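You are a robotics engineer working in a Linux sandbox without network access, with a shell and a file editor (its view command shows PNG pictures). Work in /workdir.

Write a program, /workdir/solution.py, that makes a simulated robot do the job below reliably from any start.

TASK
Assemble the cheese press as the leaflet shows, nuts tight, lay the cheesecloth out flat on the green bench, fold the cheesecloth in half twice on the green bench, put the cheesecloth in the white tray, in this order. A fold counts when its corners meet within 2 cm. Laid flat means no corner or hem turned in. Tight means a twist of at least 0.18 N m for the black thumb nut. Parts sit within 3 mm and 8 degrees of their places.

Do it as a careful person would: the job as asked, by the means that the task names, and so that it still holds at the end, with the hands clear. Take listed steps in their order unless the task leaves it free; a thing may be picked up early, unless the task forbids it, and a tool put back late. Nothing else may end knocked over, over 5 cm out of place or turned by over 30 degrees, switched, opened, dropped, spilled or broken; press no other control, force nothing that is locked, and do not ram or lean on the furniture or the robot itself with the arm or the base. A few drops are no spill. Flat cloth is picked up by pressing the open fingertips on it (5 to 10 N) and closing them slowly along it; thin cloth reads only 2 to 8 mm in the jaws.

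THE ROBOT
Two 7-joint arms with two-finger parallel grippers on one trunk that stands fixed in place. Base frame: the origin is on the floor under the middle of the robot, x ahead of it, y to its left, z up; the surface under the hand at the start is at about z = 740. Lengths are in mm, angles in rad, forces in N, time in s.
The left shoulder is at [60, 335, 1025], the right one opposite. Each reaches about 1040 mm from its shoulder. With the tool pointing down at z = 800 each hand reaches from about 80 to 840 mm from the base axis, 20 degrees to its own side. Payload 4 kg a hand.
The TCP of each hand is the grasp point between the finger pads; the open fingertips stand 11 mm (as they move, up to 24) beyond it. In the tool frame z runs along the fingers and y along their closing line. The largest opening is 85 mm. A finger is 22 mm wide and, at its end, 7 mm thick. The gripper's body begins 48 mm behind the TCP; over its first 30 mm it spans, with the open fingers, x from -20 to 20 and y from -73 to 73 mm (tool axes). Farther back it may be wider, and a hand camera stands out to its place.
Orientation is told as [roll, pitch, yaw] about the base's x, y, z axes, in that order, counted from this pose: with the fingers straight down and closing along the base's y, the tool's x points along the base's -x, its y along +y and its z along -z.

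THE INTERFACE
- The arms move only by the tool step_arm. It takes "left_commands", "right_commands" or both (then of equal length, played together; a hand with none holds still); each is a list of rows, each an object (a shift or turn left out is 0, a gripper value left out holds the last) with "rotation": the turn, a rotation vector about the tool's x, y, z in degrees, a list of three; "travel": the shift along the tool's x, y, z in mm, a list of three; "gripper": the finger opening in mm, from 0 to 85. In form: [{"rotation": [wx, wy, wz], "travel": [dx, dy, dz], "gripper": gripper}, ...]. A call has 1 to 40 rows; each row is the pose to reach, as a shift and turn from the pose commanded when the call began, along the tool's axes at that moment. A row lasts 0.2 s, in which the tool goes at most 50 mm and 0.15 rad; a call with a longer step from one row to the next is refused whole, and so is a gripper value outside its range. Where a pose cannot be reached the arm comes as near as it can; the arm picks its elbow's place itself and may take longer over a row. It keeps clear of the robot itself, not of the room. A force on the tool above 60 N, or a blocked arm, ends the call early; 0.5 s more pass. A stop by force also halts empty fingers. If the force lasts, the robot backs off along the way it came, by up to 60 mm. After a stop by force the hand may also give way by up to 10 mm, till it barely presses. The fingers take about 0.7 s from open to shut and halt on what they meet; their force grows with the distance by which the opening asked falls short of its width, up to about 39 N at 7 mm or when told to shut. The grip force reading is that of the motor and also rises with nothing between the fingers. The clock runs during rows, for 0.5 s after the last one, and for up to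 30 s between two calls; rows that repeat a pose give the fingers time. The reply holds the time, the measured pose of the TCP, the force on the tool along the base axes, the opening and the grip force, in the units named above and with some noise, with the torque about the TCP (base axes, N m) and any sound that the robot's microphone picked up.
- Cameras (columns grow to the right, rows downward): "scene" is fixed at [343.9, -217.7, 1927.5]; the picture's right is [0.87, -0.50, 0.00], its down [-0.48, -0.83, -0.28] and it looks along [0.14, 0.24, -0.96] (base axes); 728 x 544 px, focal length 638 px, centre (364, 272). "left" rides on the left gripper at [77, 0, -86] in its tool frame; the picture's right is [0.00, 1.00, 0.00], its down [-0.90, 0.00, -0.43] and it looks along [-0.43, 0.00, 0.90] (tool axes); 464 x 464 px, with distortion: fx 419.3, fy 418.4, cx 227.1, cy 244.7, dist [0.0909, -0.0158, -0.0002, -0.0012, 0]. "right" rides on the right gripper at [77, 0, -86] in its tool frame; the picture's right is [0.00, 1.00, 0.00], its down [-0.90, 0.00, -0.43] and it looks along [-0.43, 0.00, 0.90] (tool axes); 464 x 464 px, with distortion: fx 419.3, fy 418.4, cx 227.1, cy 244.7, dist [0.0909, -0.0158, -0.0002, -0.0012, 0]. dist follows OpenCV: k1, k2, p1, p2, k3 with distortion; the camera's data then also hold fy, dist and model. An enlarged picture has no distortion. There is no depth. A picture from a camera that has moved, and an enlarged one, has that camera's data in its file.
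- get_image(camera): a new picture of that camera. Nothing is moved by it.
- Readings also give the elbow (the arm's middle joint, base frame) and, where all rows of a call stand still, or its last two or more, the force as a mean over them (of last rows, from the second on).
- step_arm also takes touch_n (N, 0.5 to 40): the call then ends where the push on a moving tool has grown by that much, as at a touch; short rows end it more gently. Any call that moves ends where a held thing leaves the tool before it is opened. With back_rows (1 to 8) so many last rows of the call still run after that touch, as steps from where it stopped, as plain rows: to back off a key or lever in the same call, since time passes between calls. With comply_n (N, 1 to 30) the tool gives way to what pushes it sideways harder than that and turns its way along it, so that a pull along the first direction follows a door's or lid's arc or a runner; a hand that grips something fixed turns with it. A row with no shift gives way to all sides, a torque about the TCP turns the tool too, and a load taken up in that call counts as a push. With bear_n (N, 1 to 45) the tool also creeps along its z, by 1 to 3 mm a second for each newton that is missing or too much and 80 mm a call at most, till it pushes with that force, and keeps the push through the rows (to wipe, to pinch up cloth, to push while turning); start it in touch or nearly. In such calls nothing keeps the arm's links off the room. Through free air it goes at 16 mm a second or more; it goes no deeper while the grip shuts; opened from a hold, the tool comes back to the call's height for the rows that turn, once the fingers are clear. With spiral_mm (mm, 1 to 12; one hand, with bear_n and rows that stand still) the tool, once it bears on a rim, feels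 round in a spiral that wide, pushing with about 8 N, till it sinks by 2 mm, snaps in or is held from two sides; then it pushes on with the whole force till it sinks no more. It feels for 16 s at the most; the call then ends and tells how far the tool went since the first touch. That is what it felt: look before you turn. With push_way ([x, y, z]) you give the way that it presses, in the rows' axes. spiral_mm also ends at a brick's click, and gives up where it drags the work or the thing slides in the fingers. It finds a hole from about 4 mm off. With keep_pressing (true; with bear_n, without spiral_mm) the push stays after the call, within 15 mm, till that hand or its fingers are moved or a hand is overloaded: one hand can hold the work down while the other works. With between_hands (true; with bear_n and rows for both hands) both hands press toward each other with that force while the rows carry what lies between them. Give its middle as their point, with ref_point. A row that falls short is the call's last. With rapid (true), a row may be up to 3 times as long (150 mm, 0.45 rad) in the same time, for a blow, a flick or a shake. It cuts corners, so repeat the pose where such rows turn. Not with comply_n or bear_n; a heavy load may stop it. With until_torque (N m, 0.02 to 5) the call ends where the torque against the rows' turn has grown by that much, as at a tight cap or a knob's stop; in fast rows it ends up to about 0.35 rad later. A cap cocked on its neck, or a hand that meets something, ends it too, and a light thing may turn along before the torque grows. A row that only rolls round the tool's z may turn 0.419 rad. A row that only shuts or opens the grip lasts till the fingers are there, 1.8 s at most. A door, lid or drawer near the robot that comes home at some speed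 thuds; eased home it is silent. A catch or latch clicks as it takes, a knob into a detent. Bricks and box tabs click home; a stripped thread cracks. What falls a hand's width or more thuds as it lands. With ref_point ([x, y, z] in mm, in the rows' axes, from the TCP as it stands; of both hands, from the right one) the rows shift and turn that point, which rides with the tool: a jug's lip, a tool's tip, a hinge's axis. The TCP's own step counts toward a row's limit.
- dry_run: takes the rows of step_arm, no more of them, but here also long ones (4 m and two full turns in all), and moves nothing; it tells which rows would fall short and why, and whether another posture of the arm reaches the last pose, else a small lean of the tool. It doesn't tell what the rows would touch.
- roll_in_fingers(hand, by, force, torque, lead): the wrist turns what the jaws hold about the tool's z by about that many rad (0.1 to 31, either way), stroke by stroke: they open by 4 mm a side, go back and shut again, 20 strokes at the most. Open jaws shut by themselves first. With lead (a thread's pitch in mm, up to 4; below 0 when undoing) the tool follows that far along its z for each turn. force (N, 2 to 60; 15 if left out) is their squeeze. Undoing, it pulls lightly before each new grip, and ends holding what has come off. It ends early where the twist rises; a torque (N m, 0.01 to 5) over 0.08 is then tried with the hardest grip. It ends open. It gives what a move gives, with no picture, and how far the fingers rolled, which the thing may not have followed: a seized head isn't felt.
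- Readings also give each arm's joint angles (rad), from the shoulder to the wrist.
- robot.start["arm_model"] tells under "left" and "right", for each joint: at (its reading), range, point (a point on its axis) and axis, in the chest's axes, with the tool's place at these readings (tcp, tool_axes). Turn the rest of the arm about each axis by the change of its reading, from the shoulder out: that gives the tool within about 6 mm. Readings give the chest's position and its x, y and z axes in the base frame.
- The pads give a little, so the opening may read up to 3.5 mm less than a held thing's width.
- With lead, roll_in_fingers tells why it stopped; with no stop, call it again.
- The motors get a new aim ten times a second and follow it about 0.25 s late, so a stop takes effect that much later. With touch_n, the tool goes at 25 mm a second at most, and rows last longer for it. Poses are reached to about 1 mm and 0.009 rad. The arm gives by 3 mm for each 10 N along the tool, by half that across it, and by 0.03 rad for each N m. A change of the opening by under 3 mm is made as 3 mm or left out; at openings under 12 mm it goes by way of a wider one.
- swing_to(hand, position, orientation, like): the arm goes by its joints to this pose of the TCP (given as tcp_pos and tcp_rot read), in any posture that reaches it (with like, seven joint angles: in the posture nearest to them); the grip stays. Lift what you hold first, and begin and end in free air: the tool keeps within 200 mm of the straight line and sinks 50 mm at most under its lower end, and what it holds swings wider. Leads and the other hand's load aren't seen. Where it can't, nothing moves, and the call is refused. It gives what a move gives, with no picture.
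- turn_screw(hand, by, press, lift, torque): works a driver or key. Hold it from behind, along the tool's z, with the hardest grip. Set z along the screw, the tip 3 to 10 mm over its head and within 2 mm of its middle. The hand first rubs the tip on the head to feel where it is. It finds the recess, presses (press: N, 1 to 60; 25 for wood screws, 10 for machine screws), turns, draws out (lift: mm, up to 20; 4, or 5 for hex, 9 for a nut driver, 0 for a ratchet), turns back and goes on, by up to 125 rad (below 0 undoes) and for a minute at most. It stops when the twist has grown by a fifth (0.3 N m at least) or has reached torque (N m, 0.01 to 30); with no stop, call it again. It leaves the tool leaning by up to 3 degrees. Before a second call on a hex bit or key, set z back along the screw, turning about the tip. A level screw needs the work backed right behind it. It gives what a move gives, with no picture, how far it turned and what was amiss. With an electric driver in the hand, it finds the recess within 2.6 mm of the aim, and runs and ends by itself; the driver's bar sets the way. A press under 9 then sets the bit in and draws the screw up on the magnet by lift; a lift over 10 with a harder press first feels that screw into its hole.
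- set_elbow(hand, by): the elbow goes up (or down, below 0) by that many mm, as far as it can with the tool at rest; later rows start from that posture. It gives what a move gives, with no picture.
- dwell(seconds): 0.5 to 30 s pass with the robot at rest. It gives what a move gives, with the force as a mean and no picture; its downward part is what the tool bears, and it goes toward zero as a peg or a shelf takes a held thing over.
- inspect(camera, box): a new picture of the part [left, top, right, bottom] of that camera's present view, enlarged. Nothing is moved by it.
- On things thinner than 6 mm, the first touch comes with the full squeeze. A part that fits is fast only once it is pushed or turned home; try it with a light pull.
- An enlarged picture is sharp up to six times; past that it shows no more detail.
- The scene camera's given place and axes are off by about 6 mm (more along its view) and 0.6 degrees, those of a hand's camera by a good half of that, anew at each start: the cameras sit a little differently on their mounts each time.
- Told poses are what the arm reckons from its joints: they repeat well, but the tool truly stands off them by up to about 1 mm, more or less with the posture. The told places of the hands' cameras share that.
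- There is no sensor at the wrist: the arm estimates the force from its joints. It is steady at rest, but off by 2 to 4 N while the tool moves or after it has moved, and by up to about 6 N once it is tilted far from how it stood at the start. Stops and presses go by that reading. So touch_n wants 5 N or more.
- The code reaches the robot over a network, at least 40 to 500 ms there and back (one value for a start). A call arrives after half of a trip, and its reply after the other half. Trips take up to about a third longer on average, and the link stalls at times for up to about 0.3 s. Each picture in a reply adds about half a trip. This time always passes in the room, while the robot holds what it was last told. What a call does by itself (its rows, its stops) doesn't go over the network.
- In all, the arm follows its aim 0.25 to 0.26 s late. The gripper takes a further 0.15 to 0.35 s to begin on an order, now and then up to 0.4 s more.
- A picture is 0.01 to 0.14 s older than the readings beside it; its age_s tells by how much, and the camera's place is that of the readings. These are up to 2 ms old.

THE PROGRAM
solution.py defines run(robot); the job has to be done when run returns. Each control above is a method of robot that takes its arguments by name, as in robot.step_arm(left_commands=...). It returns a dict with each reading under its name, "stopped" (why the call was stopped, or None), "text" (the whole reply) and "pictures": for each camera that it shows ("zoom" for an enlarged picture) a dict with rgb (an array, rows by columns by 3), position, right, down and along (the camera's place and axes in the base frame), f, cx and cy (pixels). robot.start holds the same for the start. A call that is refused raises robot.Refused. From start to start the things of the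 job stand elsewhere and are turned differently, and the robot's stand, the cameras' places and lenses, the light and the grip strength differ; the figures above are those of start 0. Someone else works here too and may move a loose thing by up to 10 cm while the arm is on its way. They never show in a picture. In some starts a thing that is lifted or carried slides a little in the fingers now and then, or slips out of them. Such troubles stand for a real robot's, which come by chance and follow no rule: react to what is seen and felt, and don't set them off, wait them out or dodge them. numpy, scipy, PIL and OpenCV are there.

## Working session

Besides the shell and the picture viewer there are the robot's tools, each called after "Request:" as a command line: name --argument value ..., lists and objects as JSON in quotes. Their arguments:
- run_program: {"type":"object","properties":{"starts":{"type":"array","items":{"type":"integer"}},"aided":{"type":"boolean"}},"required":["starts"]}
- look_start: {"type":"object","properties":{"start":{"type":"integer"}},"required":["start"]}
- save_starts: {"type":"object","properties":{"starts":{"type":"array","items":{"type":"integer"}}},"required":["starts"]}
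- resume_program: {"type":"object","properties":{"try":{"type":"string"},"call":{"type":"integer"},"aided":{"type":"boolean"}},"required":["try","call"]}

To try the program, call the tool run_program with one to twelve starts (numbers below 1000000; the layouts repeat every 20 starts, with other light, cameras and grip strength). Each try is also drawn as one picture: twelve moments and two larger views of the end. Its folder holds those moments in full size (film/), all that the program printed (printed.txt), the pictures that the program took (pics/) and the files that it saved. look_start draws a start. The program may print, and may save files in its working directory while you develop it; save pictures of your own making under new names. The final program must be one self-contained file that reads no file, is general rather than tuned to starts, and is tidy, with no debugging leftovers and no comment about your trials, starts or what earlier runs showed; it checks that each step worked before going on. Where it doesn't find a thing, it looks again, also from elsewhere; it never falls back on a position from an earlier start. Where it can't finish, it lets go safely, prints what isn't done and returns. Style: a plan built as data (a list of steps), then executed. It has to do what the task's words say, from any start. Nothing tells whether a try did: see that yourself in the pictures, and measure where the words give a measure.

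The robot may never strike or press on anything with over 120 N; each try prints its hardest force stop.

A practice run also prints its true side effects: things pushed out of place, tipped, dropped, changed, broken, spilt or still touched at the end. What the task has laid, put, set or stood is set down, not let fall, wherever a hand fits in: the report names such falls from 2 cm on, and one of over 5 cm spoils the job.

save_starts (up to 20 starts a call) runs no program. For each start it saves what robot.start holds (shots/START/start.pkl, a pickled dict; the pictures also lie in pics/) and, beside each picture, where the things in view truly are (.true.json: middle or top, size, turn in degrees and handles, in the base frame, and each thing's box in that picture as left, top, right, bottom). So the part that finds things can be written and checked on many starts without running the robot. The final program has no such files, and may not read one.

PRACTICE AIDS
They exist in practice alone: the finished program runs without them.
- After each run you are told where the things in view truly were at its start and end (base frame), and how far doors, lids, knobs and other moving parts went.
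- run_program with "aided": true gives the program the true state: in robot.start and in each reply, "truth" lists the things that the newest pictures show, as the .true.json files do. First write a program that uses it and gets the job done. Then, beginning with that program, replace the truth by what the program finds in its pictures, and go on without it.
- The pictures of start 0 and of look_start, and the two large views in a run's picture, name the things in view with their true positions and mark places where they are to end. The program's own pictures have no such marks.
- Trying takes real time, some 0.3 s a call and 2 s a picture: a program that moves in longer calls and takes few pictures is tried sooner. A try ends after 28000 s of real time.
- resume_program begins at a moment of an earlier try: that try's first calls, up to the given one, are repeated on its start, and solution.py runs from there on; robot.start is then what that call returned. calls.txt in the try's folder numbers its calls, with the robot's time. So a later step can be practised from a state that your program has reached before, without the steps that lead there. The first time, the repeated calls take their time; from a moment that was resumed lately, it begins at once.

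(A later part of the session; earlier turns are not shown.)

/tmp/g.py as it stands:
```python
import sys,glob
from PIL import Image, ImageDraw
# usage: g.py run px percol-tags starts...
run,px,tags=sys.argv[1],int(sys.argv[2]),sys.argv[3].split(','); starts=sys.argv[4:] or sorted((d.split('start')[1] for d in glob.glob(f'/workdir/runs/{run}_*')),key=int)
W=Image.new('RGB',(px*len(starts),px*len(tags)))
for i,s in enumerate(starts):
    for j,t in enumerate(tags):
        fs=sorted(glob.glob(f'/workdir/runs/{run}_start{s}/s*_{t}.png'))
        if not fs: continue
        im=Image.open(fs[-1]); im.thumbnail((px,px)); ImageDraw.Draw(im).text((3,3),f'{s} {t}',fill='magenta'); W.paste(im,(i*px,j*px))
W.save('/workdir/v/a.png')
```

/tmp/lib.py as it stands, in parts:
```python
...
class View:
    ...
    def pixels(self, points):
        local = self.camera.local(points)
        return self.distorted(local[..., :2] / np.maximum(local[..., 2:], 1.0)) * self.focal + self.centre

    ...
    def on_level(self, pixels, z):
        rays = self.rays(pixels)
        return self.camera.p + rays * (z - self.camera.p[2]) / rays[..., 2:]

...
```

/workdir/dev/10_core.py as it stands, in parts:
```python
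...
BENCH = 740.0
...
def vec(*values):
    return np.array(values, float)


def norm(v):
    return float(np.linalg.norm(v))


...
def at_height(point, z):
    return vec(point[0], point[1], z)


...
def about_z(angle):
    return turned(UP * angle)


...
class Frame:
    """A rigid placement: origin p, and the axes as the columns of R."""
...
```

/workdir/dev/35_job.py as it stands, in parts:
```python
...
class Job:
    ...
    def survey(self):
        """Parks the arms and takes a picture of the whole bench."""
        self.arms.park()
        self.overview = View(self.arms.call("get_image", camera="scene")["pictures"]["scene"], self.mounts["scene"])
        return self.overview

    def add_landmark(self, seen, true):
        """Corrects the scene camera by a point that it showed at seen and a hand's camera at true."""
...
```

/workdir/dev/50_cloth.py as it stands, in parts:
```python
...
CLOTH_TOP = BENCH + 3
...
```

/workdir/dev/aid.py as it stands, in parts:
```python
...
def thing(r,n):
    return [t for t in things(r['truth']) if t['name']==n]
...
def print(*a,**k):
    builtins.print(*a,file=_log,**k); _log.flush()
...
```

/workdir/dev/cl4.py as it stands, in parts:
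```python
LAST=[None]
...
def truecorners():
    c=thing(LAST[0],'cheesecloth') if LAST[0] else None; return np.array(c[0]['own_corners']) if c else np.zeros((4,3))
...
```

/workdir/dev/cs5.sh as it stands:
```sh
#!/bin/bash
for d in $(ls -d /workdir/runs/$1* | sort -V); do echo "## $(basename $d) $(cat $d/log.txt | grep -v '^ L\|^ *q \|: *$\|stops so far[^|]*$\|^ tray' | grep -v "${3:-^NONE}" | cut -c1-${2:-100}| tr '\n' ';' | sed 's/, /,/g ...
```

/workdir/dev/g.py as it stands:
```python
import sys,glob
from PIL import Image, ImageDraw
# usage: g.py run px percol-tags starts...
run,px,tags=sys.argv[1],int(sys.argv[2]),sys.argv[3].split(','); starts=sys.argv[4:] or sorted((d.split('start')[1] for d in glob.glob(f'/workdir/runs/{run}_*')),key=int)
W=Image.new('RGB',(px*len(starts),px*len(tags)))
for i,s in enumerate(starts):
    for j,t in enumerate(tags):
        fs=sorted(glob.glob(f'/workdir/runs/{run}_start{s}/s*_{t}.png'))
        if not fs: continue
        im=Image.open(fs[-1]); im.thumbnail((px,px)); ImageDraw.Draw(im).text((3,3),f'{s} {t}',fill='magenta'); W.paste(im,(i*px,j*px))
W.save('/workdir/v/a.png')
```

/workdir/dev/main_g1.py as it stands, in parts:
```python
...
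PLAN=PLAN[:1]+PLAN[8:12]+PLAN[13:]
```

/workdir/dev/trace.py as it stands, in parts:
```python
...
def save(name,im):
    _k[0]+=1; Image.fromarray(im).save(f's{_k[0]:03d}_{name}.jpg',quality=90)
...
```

```bash
cd /workdir; dev/cs5.sh 067 110 | sed 's/g [0-9. ]*; g [0-9. ]*;F0[^;]*; g[^;]*; g[^;]*;//; s/#[0-9]* step_arm: [a-z]* hand out of reach,: row 4 (row 4: joint 6[^;]*;[^;]*;//'; python3 dev/g.py 067 200 tent,hang,laid,off,zF2,zT
```

```text
## 067_start18 V {} {};   true centre [-161,153,151,-160]; g 3.2 3.5; tent x [-68,-93,-93,-62] y [-123,95,93,-119] z [1,1,1,2]; g 3.2 3.2; hang x [-43,-80,-80,-59] y [157,150,151,153] z [26,56,57,44]; laid x [-56,-93,-93,-69] y [86,54,56,71] z [1,1,1,3]; off x [-54,-76,-75,-67] y [79,46,46,64] z [1,1,3,4];F2 [158,166] SPREAD 39/39 x [13,-7,-6,1] y [21,-13,-13,6] z [1,1,3,4];top 772.0; g 6.4; sp x [-61,-78,-76,-73] y [76,41,36,61] z [1,3,3,4]; g 1.9; g 1.9;T [158,165] SPREAD 43/43 x [11,-5,-7,1] y [22,-14,-18,10] z [5,6,6,8];Done: the press is assembled and the folded cloth lies in the tray.; 
## 067_start19 V {} {'opening': 50,'force': 14,'outside': 7,'ease': 18}; F1 [155,314] miss [2,-4,0] [-2,-2,0] gap [12,7]; true centre [-161,153,155,-157]; g 3.9 3.9; tent x [-65,-72,-70,-61] y [-125,118,119,-120] z [1,2,2,2]; g 2.8 2.0; hang x [-51,-49,-64,-61] y [139,161,159,144] z [25,29,44,46]; laid x [-54,-58,-69,-66] y [92,90,76,70] z [1,3,1,1]; off x [-52,-56,-69,-64] y [89,87,73,67] z [1,3,1,1];F2 [157,163] SPREAD 25/25 x [8,4,-8,-3] y [11,9,-7,-13] z [1,3,1,1];top 768.0; g 3.1; sp x [-70,-73,-91,-77] y [71,68,42,50] z [1,4,1,1]; g 2.8; g 2.8;T [161,162] SPREAD 42/42 x [9,5,-18,4] y [13,9,-20,-2] z [5,8,5,5];Done: the press is assembled and the folded cloth lies in the tray.; 
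## 067_start22 V {} {'opening': 36}; F1 [155,317] miss [1,-1,-1] [0,0,0] gap [0,0]; true centre [-157,156,156,-156]; g 10.9 3.3; tent x [-68,-78,-79,-70] y [-126,116,116,-121] z [1,1,1,1]; g 10.9 2.3; hang x [-58,-69,-70,-69] y [126,154,154,127] z [32,44,46,50]; laid x [-70,-79,-79,-84] y [80,72,72,52] z [1,1,2,2]; off x [-68,-77,-77,-81] y [74,66,66,47] z [1,1,2,2]; #117 step_arm: left hand out of reach,: row 2 (row 2: the arm would meet th;F2 [156,157] SPREAD 31/31 x [8,-1,-1,-6] y [11,3,3,-17] z [1,1,2,2];top 766.0; g 2.0; sp x [-76,-85,-88,-85] y [65,56,41,43] z [1,3,3,1]; g 2.0; g 2.0;T [157,157] SPREAD 26/26 x [7,-2,-6,1] y [11,3,-11,-3] z [5,7,7,5];Done: the press is assembled and the folded cloth lies in the tray.; 
## 067_start25 V {'force': 7,'inset': 12} {'opening': 50,'force': 14,'outside': 7,'ease': 18}; F1 [160,323] miss [62,-22,-3] [4,-24,1] gap [0,0];fold the cloth in half: the corners do not meet;Not done: fold the cloth in half; fold the cloth in half again; put the cloth in the tray; 
## 067_start26 V {'opening': 70} {};   true centre [-157,156,159,-154]; g 10.4 2.9; tent x [-69,-88,-88,-73] y [-131,115,113,-123] z [1,1,2,1]; g 9.5 2.9; hang x [-64,-79,-78,-75] y [157,163,164,154] z [35,48,53,53]; laid x [-74,-91,-89,-84] y [87,73,70,66] z [1,1,2,1]; off x [-76,-93,-91,-85] y [82,68,65,61] z [1,1,2,1];F2 [159,162] SPREAD 23/23 x [11,-7,-5,1] y [13,-1,-4,-8] z [1,1,2,1];top 764.0; g 3.6; sp x [-63,-80,-80,-74] y [81,68,57,60] z [1,1,2,1]; g 1.6; g 1.6;T [160,168] SPREAD 33/34 x [12,-5,-8,1] y [12,6,-14,-4] z [15,12,6,7];Done: the press is assembled and the folded cloth lies in the tray.; 
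## 067_start32 V {'first': True} {'opening': 50,'force': 14,'outside': 7,'ease': 18};   true centre [-161,156,153,-159]; g 2.0; one x [-105,-104,-108,-106] y [-117,109,102,-110] z [3,1,1,3]; g 4.8; tent x [-69,-76,-80,-66] y [-121,113,102,-118] z [2,1,1,3]; g 2.4 2.0; hang x [-55,-50,-76,-68] y [135,170,164,141] z [30,35,60,47]; laid x [-54,-54,-81,-65] y [87,86,57,71] z [1,4,1,2]; off x [-55,-55,-82,-66] y [79,79,50,63] z [1,4,1,2];F2 [162,164] SPREAD 40/40 x [9,9,-16,-1] y [12,12,-19,-5] z [1,4,1,2];top 764.0; g 3.2; sp x [-55,-56,-82,-65] y [71,71,43,56] z [1,4,1,1]; g 2.8; g 2.8;T [163,164] SPREAD 38/38 x [9,7,-16,0] y [11,10,-17,-4] z [5,9,5,5];Done: the press is assembled and the folded cloth lies in the tray.; 
## 067_start73 V {'first': True} {'opening': 36}; F1 [157,315] miss [1,-2,-2] [-1,0,-1] gap [0,0]; true centre [-160,153,153,-158]; g 4.0; one x [-102,-105,-107,-102] y [-118,108,105,-115] z [1,1,1,2]; g 9.5; tent x [-74,-86,-89,-74] y [-125,114,104,-119] z [1,1,1,3]; g 9.5 2.0; hang x [-65,-67,-80,-74] y [140,145,146,141] z [29,31,57,47]; laid x [-62,-65,-82,-71] y [88,87,62,65] z [1,1,1,1]; off x [-59,-62,-79,-69] y [85,84,60,62] z [1,1,2,1];F2 [159,165] SPREAD 32/32 x [8,5,-11,-1] y [13,11,-13,-11] z [1,1,2,1];top 765.0; g 8.0; sp x [-68,-71,-89,-74] y [72,69,35,55] z [1,1,1,1]; g 2.5; g 2.8;T [162,161] SPREAD 42/42 x [6,4,-15,5] y [11,10,-25,4] z [5,7,5,5];Done: the press is assembled and the folded cloth lies in the tray.; 
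```

View /workdir/v/a.png

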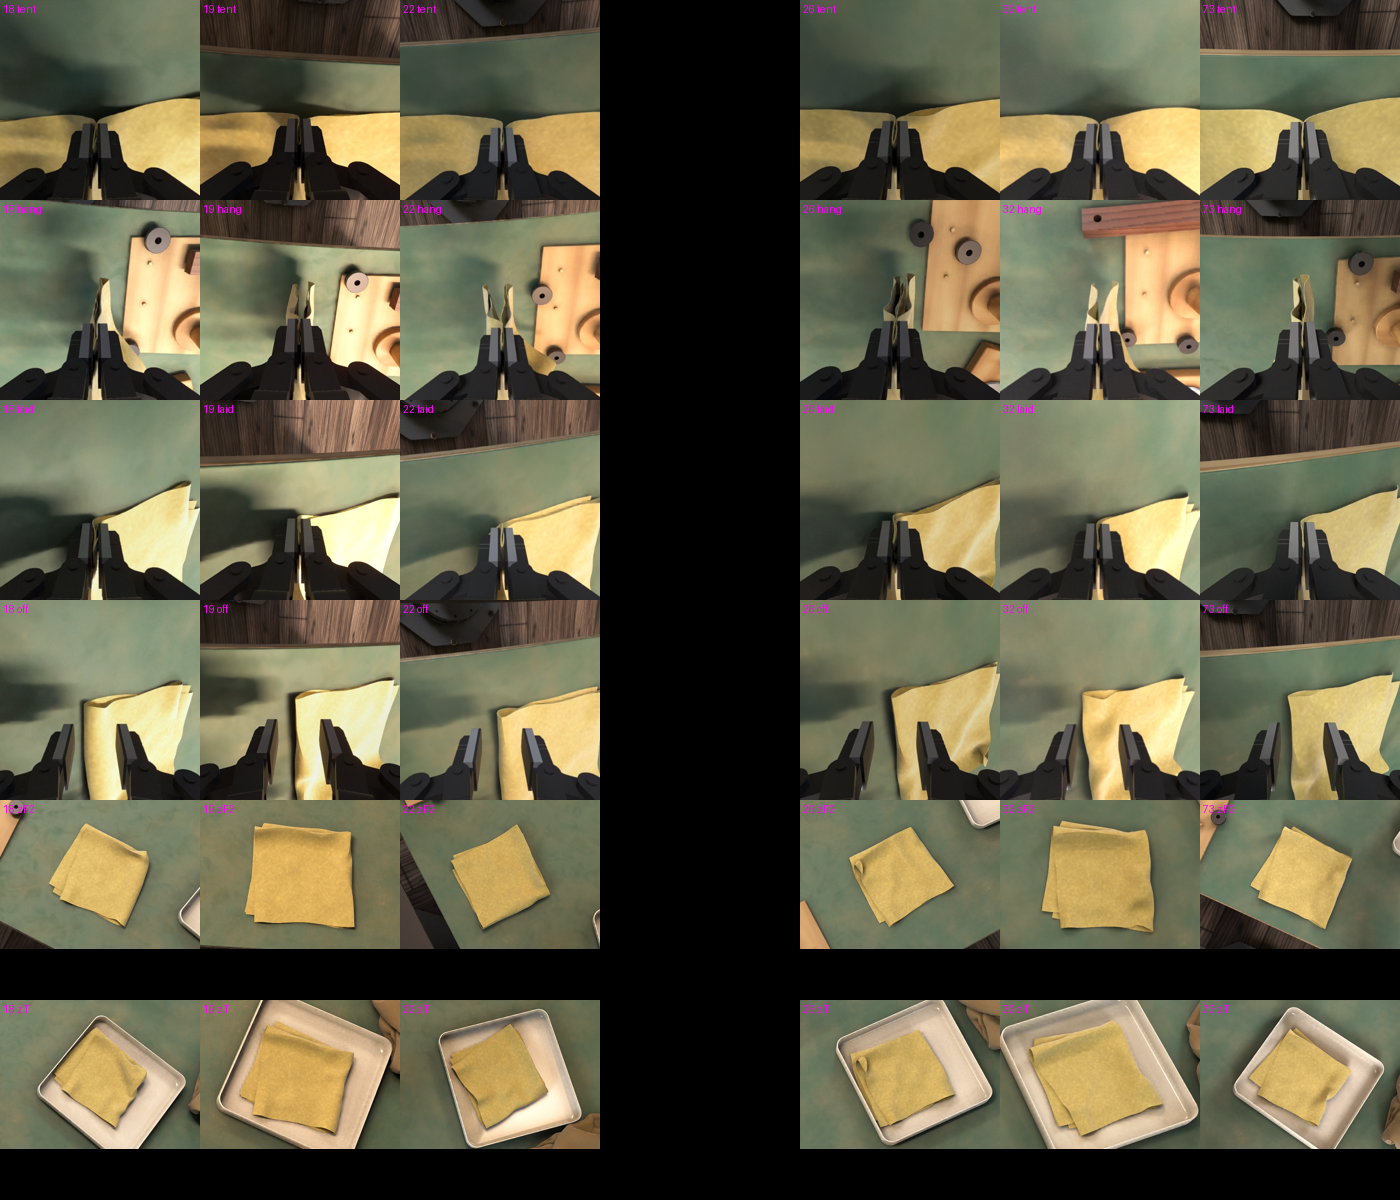

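```bash
cd /workdir; python3 -c "
from PIL import Image, ImageDraw; import glob
S=[18,19,22,26,32,73]; T=['one','tent','hang','laid']
W=Image.new('RGB',(260*6,390*3))
for i,s in enumerate(S):
  for j,t in enumerate(['tent','hang','laid']):
    p=glob.glob(f'runs/067_start{s}/*_{t}.png')[0]
    W.paste(Image.open(p).crop((170,170,300,365)).resize((260,390),Image.BICUBIC),(260*i,390*j))
W.save('v/a.png')"
```

```text
(no output)
```

View /workdir/v/a.png

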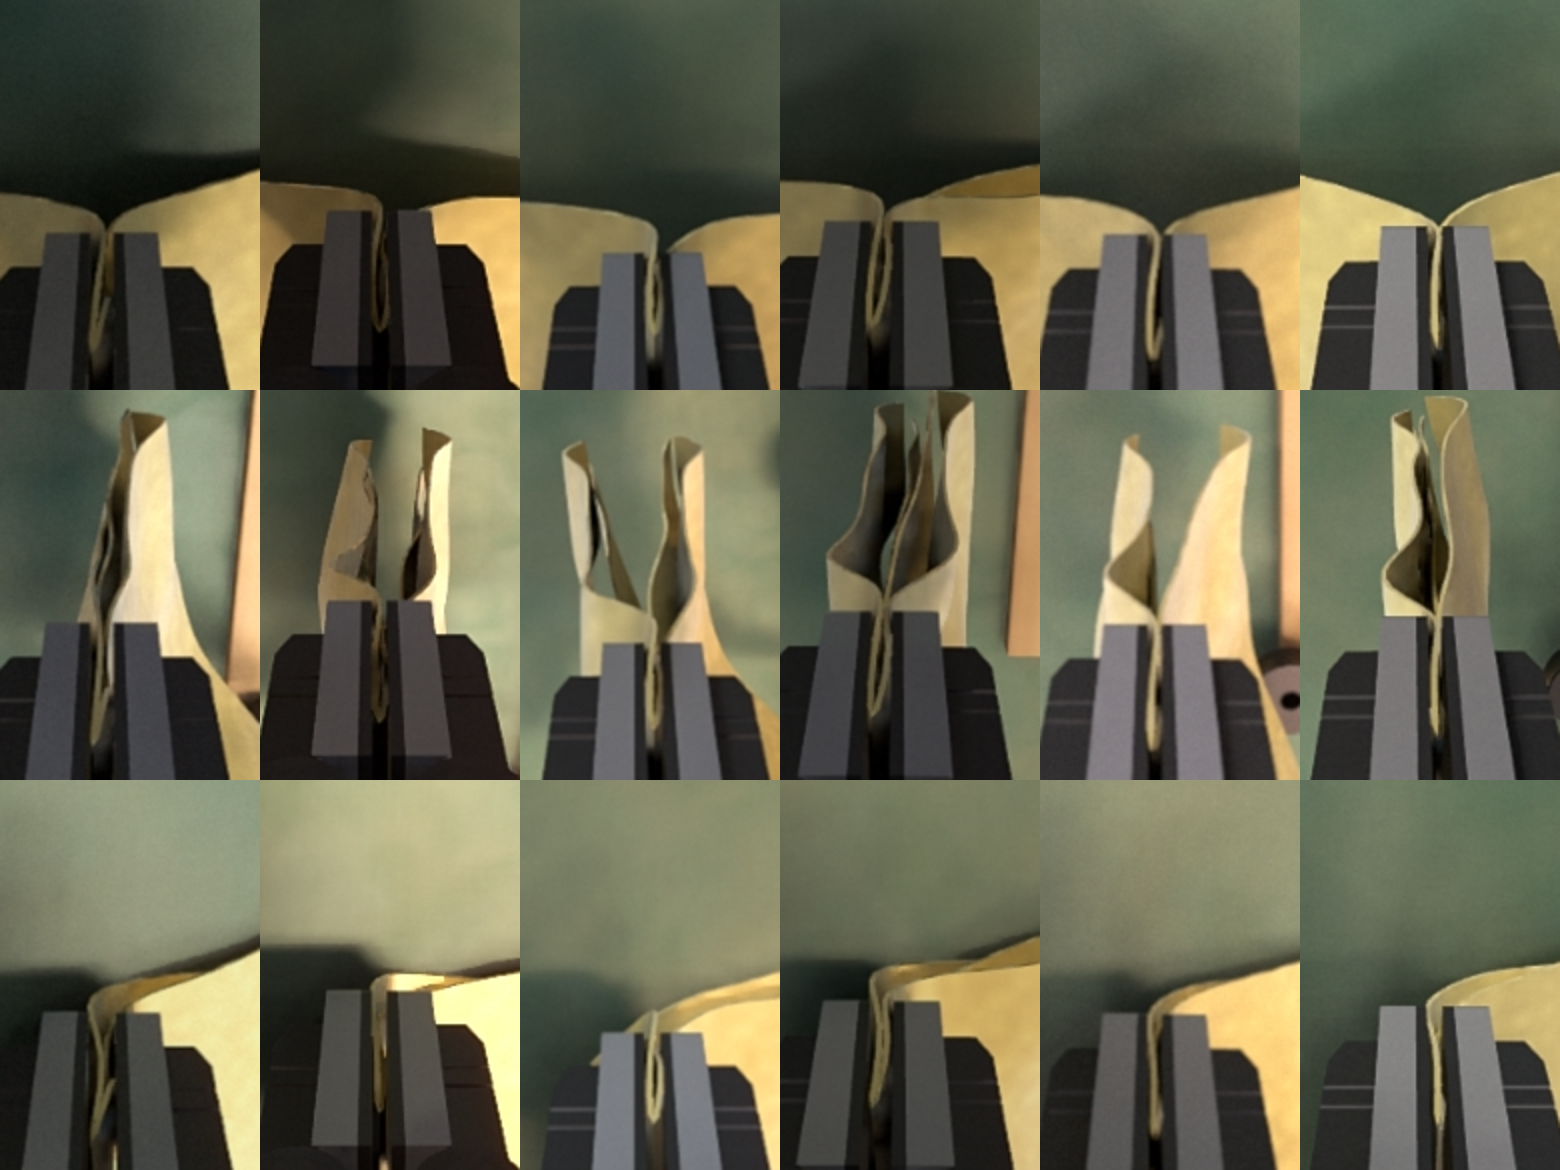

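```bash
cd /workdir; python3 -c "
from PIL import Image, ImageDraw; import glob
P=glob.glob('runs/067_start*/*_one.png')+['runs/065_start22/s02_a.png','runs/065_start22/s03_b.png']
W=Image.new('RGB',(750*2,450*2))
for i,p in enumerate(P):
    im=Image.open(p).crop((105,230,355,380)).resize((750,450),Image.BICUBIC); im=im.point(lambda v:255*(v/255)**0.6)
    W.paste(im,(750*(i%2),450*(i//2)))
W.save('v/a.png'); print(P)"
```

```text
['runs/067_start73/s08_one.png', 'runs/067_start32/s08_one.png', 'runs/065_start22/s02_a.png', 'runs/065_start22/s03_b.png']
```

View /workdir/v/a.png

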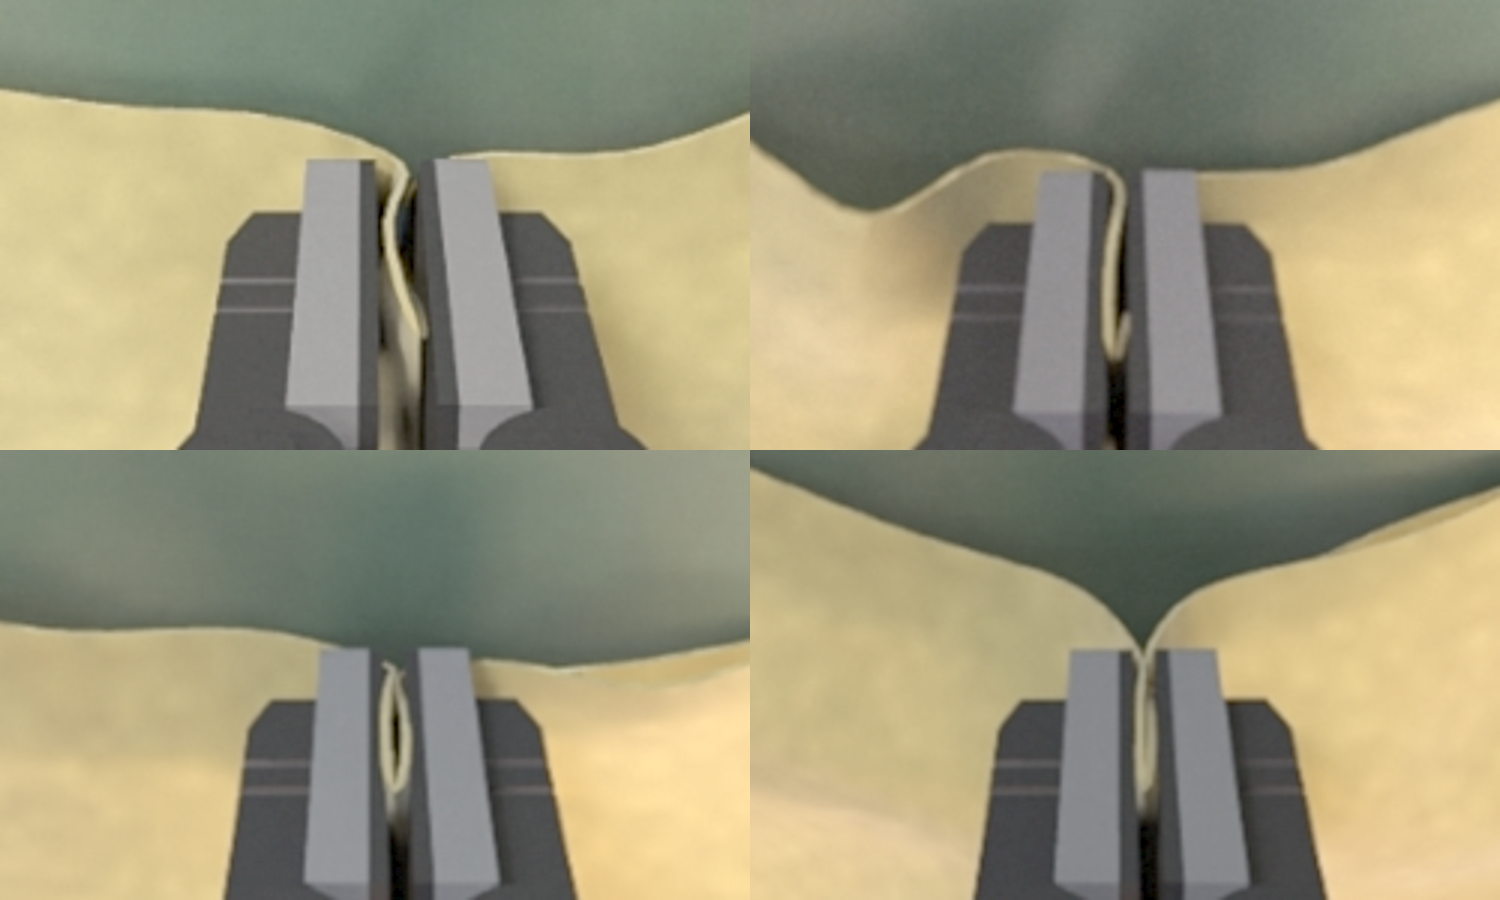

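```bash
cd /workdir; cat > dev/quick.py <<'E'
def _fb(job):
    if 'mock' in os.getcwd(): job.base=Frame(vec(600,280,740)); return
    job.survey(); b=thing(LAST[0],'cheese press base')[0]
    job.base=Frame(at_height(b.get('middle',b.get('center')),BENCH),about_z(math.radians(b.get('turn_deg',b.get('turn',0)))))
PLAN[0].action=_fb
_see0=_see
def _see(job,closely=False):
    s=_see0(job,False)
    if closely and 'mock' not in os.getcwd():
        K=truecorners(); n=0
        for seen in s.corners:
            t=min(K,key=lambda k:norm((k-seen)[:2]))
            if norm((t-seen)[:2])<25: job.add_landmark(job.scene.on_level(job.scene.pixels(seen),CLOTH_TOP),at_height(t,CLOTH_TOP))
        s=_see0(job,False)
    return s
E
python3 - <<'E'
import json,glob
T=json.load(open(sorted(glob.glob('/workdir/shots/2/pics/*scene*.true.json'))[0])); T=T if isinstance(T,list) else T['things']
print([t for t in T if 'base' in t['name']][0])
E
for d in runs/067_*; do echo $d $(head -1 $d/calls.txt) $(stat -c '%w %y' $d/log.txt | cut -c12-19,48-55); done; grep -n "inspect\|roll\|dwell" runs/067_start19/calls.txt | awk '{print $1,$2}' | tr '\n' ' '
```

```text
{'name': 'cheese press base', 'centre': [597.0, 275.0, 810.0], 'size': [200.0, 120.0, 140.0], 'yaw': -96.0, 'tilt': 0, 'foot_top_z': [740.0, 880.0], 'box': [168, 209, 270, 286]}
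runs/067_start18 1 0.1 s get_image 09:09:4609:26:26
runs/067_start19 1 0.2 s get_image 09:09:4609:27:44
runs/067_start22 1 0.2 s get_image 09:09:4509:28:39
runs/067_start25 1 0.1 s get_image 09:10:3609:19:49
runs/067_start26 1 0.1 s get_image 09:09:4109:26:07
runs/067_start32 1 0.1 s get_image 09:09:4309:28:44
runs/067_start73 1 0.1 s get_image 09:09:4509:27:21
25:25 74.2 47:47 132.8 58:58 153.3 70:70 181.5 72:72 182.7 93:93 243.8 95:95 244.9 121:121 319.5 123:123 320.8 139:139 355.9 
```

```bash
cd /workdir; ls dev; cat dev/build.sh; wc -l dev/[0-9]*; cat dev/quick.py
```

```text
10_core.py
20_vision.py
25_models.py
30_parts.py
35_job.py
40_press.py
50_cloth.py
60_fold.py
80_exec.py
aid.py
base0.py
build.sh
cdev.py
cl.py
cl2.py
cl3.py
cl4.py
counter
cs.sh
cs2.sh
cs3.sh
cs4.sh
cs5.sh
dims.py
flip_60_fold.txt
g.py
grid.py
main_c1.py
main_c10.py
main_c11.py
main_c12.py
main_c13.py
main_c14.py
main_c15.py
main_c16.py
main_c17.py
main_c18.py
main_c19.py
main_c2.py
main_c20.py
main_c21.py
main_c22.py
main_c23.py
main_c24.py
main_c3.py
main_c4.py
main_c5.py
main_c6.py
main_c7.py
main_c8.py
main_c9.py
main_d1.py
main_d2.py
main_d3.py
main_d4.py
main_d5.py
main_data.py
main_e1.py
main_f1.py
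main_g1.py
main_k1.py
main_k2.py
main_p1.py
main_p2.py
main_p3.py
main_p4.py
main_p5.py
main_p6.py
main_r1.py
main_r2.py
main_r3.py
main_r4.py
mock.py
nip.py
nip_old.py
old058_50_cloth.txt
old058_60_fold.txt
old059_60_fold.txt
old063_50_cloth.txt
old063_60_fold.txt
old064_50_cloth.txt
old064_60_fold.txt
old2_50_cloth.txt
old_50_cloth.py
old_60_fold.txt
quick.py
res.py
show.py
sum.sh
tools.py
trace.py
#!/bin/bash
# usage: build.sh [dev mains...]  -> solution.py
cd /workdir
cat dev/[1-9][0-9]_*.py "$@" > solution.py && python3 -m py_compile solution.py
  311 dev/10_core.py
   91 dev/20_vision.py
  269 dev/25_models.py
   26 dev/30_parts.py
   81 dev/35_job.py
  402 dev/40_press.py
  294 dev/50_cloth.py
  217 dev/60_fold.py
   94 dev/80_exec.py
 1785 total
def _fb(job):
    if 'mock' in os.getcwd(): job.base=Frame(vec(600,280,740)); return
    job.survey(); b=thing(LAST[0],'cheese press base')[0]
    job.base=Frame(at_height(b.get('middle',b.get('center')),BENCH),about_z(math.radians(b.get('turn_deg',b.get('turn',0)))))
PLAN[0].action=_fb
_see0=_see
def _see(job,closely=False):
    s=_see0(job,False)
    if closely and 'mock' not in os.getcwd():
        K=truecorners(); n=0
        for seen in s.corners:
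            t=min(K,key=lambda k:norm((k-seen)[:2]))
            if norm((t-seen)[:2])<25: job.add_landmark(job.scene.on_level(job.scene.pixels(seen),CLOTH_TOP),at_height(t,CLOTH_TOP))
        s=_see0(job,False)
    return s
```

```bash
cd /workdir; cat dev/main_g1.py; cat dev/cl4.py; cat dev/aid.py
```

```text
import functools
N=startno()
def fold_again(job,opening=84,force=10,inset=16,first=False,splay=0.1,push=26):
    def nips(frame,x,z,taut=2):
        return {h:Nip(frame.place(vec(x,(57+taut)*s,z)),frame.yaw,s,splay*(h=='left')) for h,s in SIDE.items()}
    def line(frame,x,z,roll=0.0): return posed(nips(frame,x,z),roll=-0.55*roll)
    strip=see_cloth(job,closely=True)
    if not strip.measures(STRIP,16): raise Spoilt('the first fold has come apart')
    hem=strip.frame.local(strip.span(0,0)[0])[0]
    m=Frame(at_height(strip.frame.place(vec(hem+inset+57,0,0)),BENCH+2),about_z(strip.frame.yaw-PI/2))
    K=truecorners(); print(' true centre',I(strip.frame.local(K)[:,1]))
    P=nips(m,0,0,0)
    if first:
        come_over(job,posed(P),opening)
        pinch(job,{'right':P['right']},opening,force,14); keep=job.pinched_at; probe(job,'one')
        pinch(job,{'left':P['left']},opening,force,14); job.pinched_at.update(keep)
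    else: pinch(job,P,opening,force,14)
    hang,end=164-opening/2,50
    carry(job,line(m,0,30),speed=100,rest=1); probe(job,'tent')
    carry(job,line(m,0,hang+49),speed=130)
    carry(job,line(m,end-hang-75,hang+51),speed=130,rest=2)
    check_holding(job); probe(job,'hang')
    carry(job,line(m,end-hang-75,hang-2),line(m,end-hang-15,hang-25),line(m,end-45,40,0.7),line(m,end-12,13,1),line(m,end,9,1),speed=120,rest=1)
    probe(job,'laid')
    ahead,aims=m.R[:,0],job.arms.aim
    _oa(job,dict.fromkeys(HANDS,ahead+UP*0.52),30)
    carry(job,*({h:within_reach(h,aims[h].shifted(s)) for h in HANDS} for s in (ahead*push,ahead*(push+10)+UP*30)),speed=100)
    probe(job,'off')
    see_cloth(job)
    c=thing(LAST[0],'cheesecloth'); print('top',c and c[0]['top_z'])
def put_in_tray(job,opening=26,force=12,outside=5,ease=14):
    def place(x, z):
        return {"right": Nip(tray.p + along(way) * x + UP * z, way, 1).pose("right")}
    stack = see_cloth(job)
    tray = see_tray(job)
    spine = Nip(at_height(stack.span(1, 0)[0], BENCH), stack.frame.yaw - PI / 2, 1)
    way = nearest_yaw(tray.yaw, (spine.out + heading(tray.p - spine.point)) / 2, PI / 2)
    held = scoop(job, {"right": spine}, opening=opening, force=force, outside=outside, thickness=2.5,ease=ease)
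    carry(job, posed(held, 12, 22), speed=70); probe(job,'sp'); carry(job,posed(held, 45, 72), speed=70)
    check_holding(job)
    carry(job, place(-150, 72), place(-70, 72), place(0, 60), place(35, 30), place(45, 14), speed=80, rest=1)
    check_holding(job)
    open_along(job, {"right": along(way)}, 36)
    lift_off(job, held, 70)
    see_cloth(job)
W={'opening':50,'force':14,'outside':7,'ease':18}
VAR={18:({},{}),19:({},W),22:({},{'opening':36}),25:({'force':7,'inset':12},W),26:({'opening':70},{}),32:({'first':True},W),73:({'first':True},{'opening':36})}
A,B=VAR.get(N,({},{})); print('V',A,B)
PLAN[11].action=lambda job:fold_again(job,**A); PLAN[13].action=lambda job:put_in_tray(job,**B)
for s in PLAN[9:]: s.tries=1
PLAN[9].tries=2
if 'mock' in os.getcwd():
    Sheet.measures=lambda *a:True; Sheet.lies_flat=True; Sheet.corner_gap=lambda *a:0
    def fb(job): job.base=Frame(vec(600,280,740))
    PLAN[0].action=fb; PLAN[12].action=fb
PLAN=PLAN[:1]+PLAN[8:12]+PLAN[13:]
LAST=[None]
_call2=Arms.call
def _keepreply(self,name,**k):
    r=_call2(self,name,**k)
    if r.get('pictures') and 'truth' in r: LAST[0]=r
    return r
Arms.call=_keepreply
def truecorners():
    c=thing(LAST[0],'cheesecloth') if LAST[0] else None; return np.array(c[0]['own_corners']) if c else np.zeros((4,3))
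def spreadof(K): return '%d/%d'%tuple(round(max(norm((a-b)[:n]) for a in K for b in K)) for n in(2,3))
def I(v): return np.rint(v).astype(int).tolist()
def zs(job,tag,cam='right'):
    r=job.arms.call('get_image',camera=cam); _k[0]+=1; Image.fromarray(r['pictures'][cam]['rgb']).save(f's{_k[0]:02d}_{tag}.png')
    pickle.dump((r['pictures'][cam],job.arms.tool(cam).p,job.arms.tool(cam).R,job.arms.gap(cam),job.mounts[cam],truecorners()),open(f's{_k[0]:02d}_{tag}.pkl','wb'))
import sys
def caller(n=2):
    f=sys._getframe(n); return f.f_code.co_name
CNT={}
TAG=['']
_zoom=Job.zoom
def _z(self,*a):
    v=_zoom(self,*a); _k[0]+=1; Image.fromarray(v.rgb).save(f's{_k[0]:02d}_z{TAG[0]}.png')
    pickle.dump((LAST[0] and LAST[0]['pictures'].get('zoom'),self.mounts['scene'],truecorners()),open(f's{_k[0]:02d}_z{TAG[0]}.pkl','wb')); return v
Job.zoom=_z
_see=see_cloth
SH=[None]
def see_cloth(job,closely=False):
    who=caller(); CNT[who]=CNT.get(who,0)+1
    t={('fold_once',1):'F0',('fold_once',2):'F1',('fold_again',2):'F2',('put_in_tray',2):'T'}.get((who,CNT[who]),''); TAG[0]=t
    s=_see(job,closely); K=truecorners(); SH[0]=s
    L=s.frame.local(K); c=thing(LAST[0],'cheesecloth') if LAST[0] else None
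    if t=='F0': print('F0',I(s.size),'K',*[I(l[:2]) for l in L],c and c[0]['lies_open'])
    if t=='F1': print('F1',I(s.size),'miss',I((K[0]-K[3])@s.frame.R),I((K[1]-K[2])@s.frame.R),'gap',I([s.corner_gap(c) for c in s.corners[2:]]))
    if t in('F2','T'):
        D=(K-K.mean(0))@s.frame.R; print(t,I(s.size),'SPREAD',spreadof(K),'x',I(D[:,0]),'y',I(D[:,1]),'z',I(K[:,2]-740))
    return s
_att=attempt
def attempt(job,name,action,*a):
    CNT.clear(); return _att(job,name,action,*a)
_ch=check_holding
def check_holding(job):
    print(' g',*[job.arms.gap(h) for h in job.pinched_at]); _ch(job)
def probe(job,tag):
    zs(job,tag,'right'); D=SH[0].frame.local(truecorners())
    print(' ',tag,'x',I(D[:,0]),'y',I(D[:,1]),'z',I(D[:,2]+3))
_se=corner_shift
def corner_shift(job,known,outward):
    r=_se(job,known,outward); print(' se',I(r@SH[0].frame.R)[:2]); return r
_oa=open_along
def open_along(job,*a):
    if caller()=='fold_again': probe(job,'down')
    _oa(job,*a)
_sm=smooth_end
def smooth_end(job,*a):
    probe(job,'off'); _sm(job,*a)
_lf=Lane.find
def _find(self,job):
    r=_lf(self,job); print(' L',I(r[0].p[:2]),round(math.degrees(r[0].yaw)),round(r[1])); return r
Lane.find=_find
import pickle
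from PIL import Image
np.set_printoptions(precision=1,suppress=True,linewidth=200)
def proj(c,P):
    d=np.asarray(P,float)-c['position']; z=d@c['along']
    return np.stack([c['cx']+c['f']*(d@c['right'])/z,c['cy']+c['f']*(d@c['down'])/z],-1)
def things(T):
    if isinstance(T,dict): T=T.get('scene',T)
    if isinstance(T,dict): T=T['things']
    return T
def thing(r,n):
    return [t for t in things(r['truth']) if t['name']==n]
_k=[0]
def snap(g,name,c,half=220,z=760):
    sc=g.robot.start['pictures']['scene'] if 'scene' in g.robot.start['pictures'] else SC[0]
    P=np.array([[c[0]+a*half,c[1]+b*half,z] for a in(-1,1) for b in(-1,1)]); u=proj(sc,P)
    box=np.clip([*u.min(0),*u.max(0)],0,[728,544,728,544])
    r=g.call('inspect',camera='scene',box=[int(x) for x in box])
    _k[0]+=1; Image.fromarray(r['pictures']['zoom']['rgb']).save(f's{_k[0]:02d}_{name}.png')
    return r
SC=[None]
def hsnap(g,name,h):
    r=g.call('get_image',camera=h)
    _k[0]+=1; Image.fromarray(r['pictures'][h]['rgb']).save(f's{_k[0]:02d}_{name}.png')
    return r
def state(g,tag,hands=HANDS):
    print(tag,'t',g.reading['time_s'],*[f"{h[0]}: {g.tool(h).p} F{g.force(h)} gap {g.gap(h)} grip {g.reading[h+'_grasp_force']}" for h in hands], g.reading['stopped'] or '')
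import os,re
def startno():
    m=re.search(r'start(\d+)',os.getcwd()); return int(m.group(1)) if m else -1
def cloth(r):
    c=thing(r,'cheesecloth')
    if not c: print('no cloth'); return None
    c=c[0]; print('   cloth',np.array(c['own_corners']).astype(int).tolist(),'top',c['top_z'],'open',c['lies_open']); return np.array(c['own_corners'])
import builtins
_log=open('log.txt','a')
def print(*a,**k):
    builtins.print(*a,file=_log,**k); _log.flush()
_call=Arms.call
def _logged(self,name,**k):
    try: r=_call(self,name,**k)
    except Trouble as e:
        print('  !!',e); raise
    self.ncall=getattr(self,'ncall',0)+1
    if 'left_tcp_pos' in r:
        extra=[l for l in r['text'].split('\n') if not re.match(r'(left_|right_|chest|time_s|(left|right) joints allow)',l)]
        extra=[l.split('; the commanded')[0] for l in extra if 'as much as was asked' not in l and 'amount asked' not in l and not l.startswith('picture')]
        if extra: print(f'  #{self.ncall} {name}:',' | '.join(extra)[:400])
        if any('short' in l for l in extra): print('     q',np.array(r['left_joint angles']).round(2).tolist(),np.array(r['right_joint angles']).round(2).tolist())
    return r
Arms.call=_logged
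```

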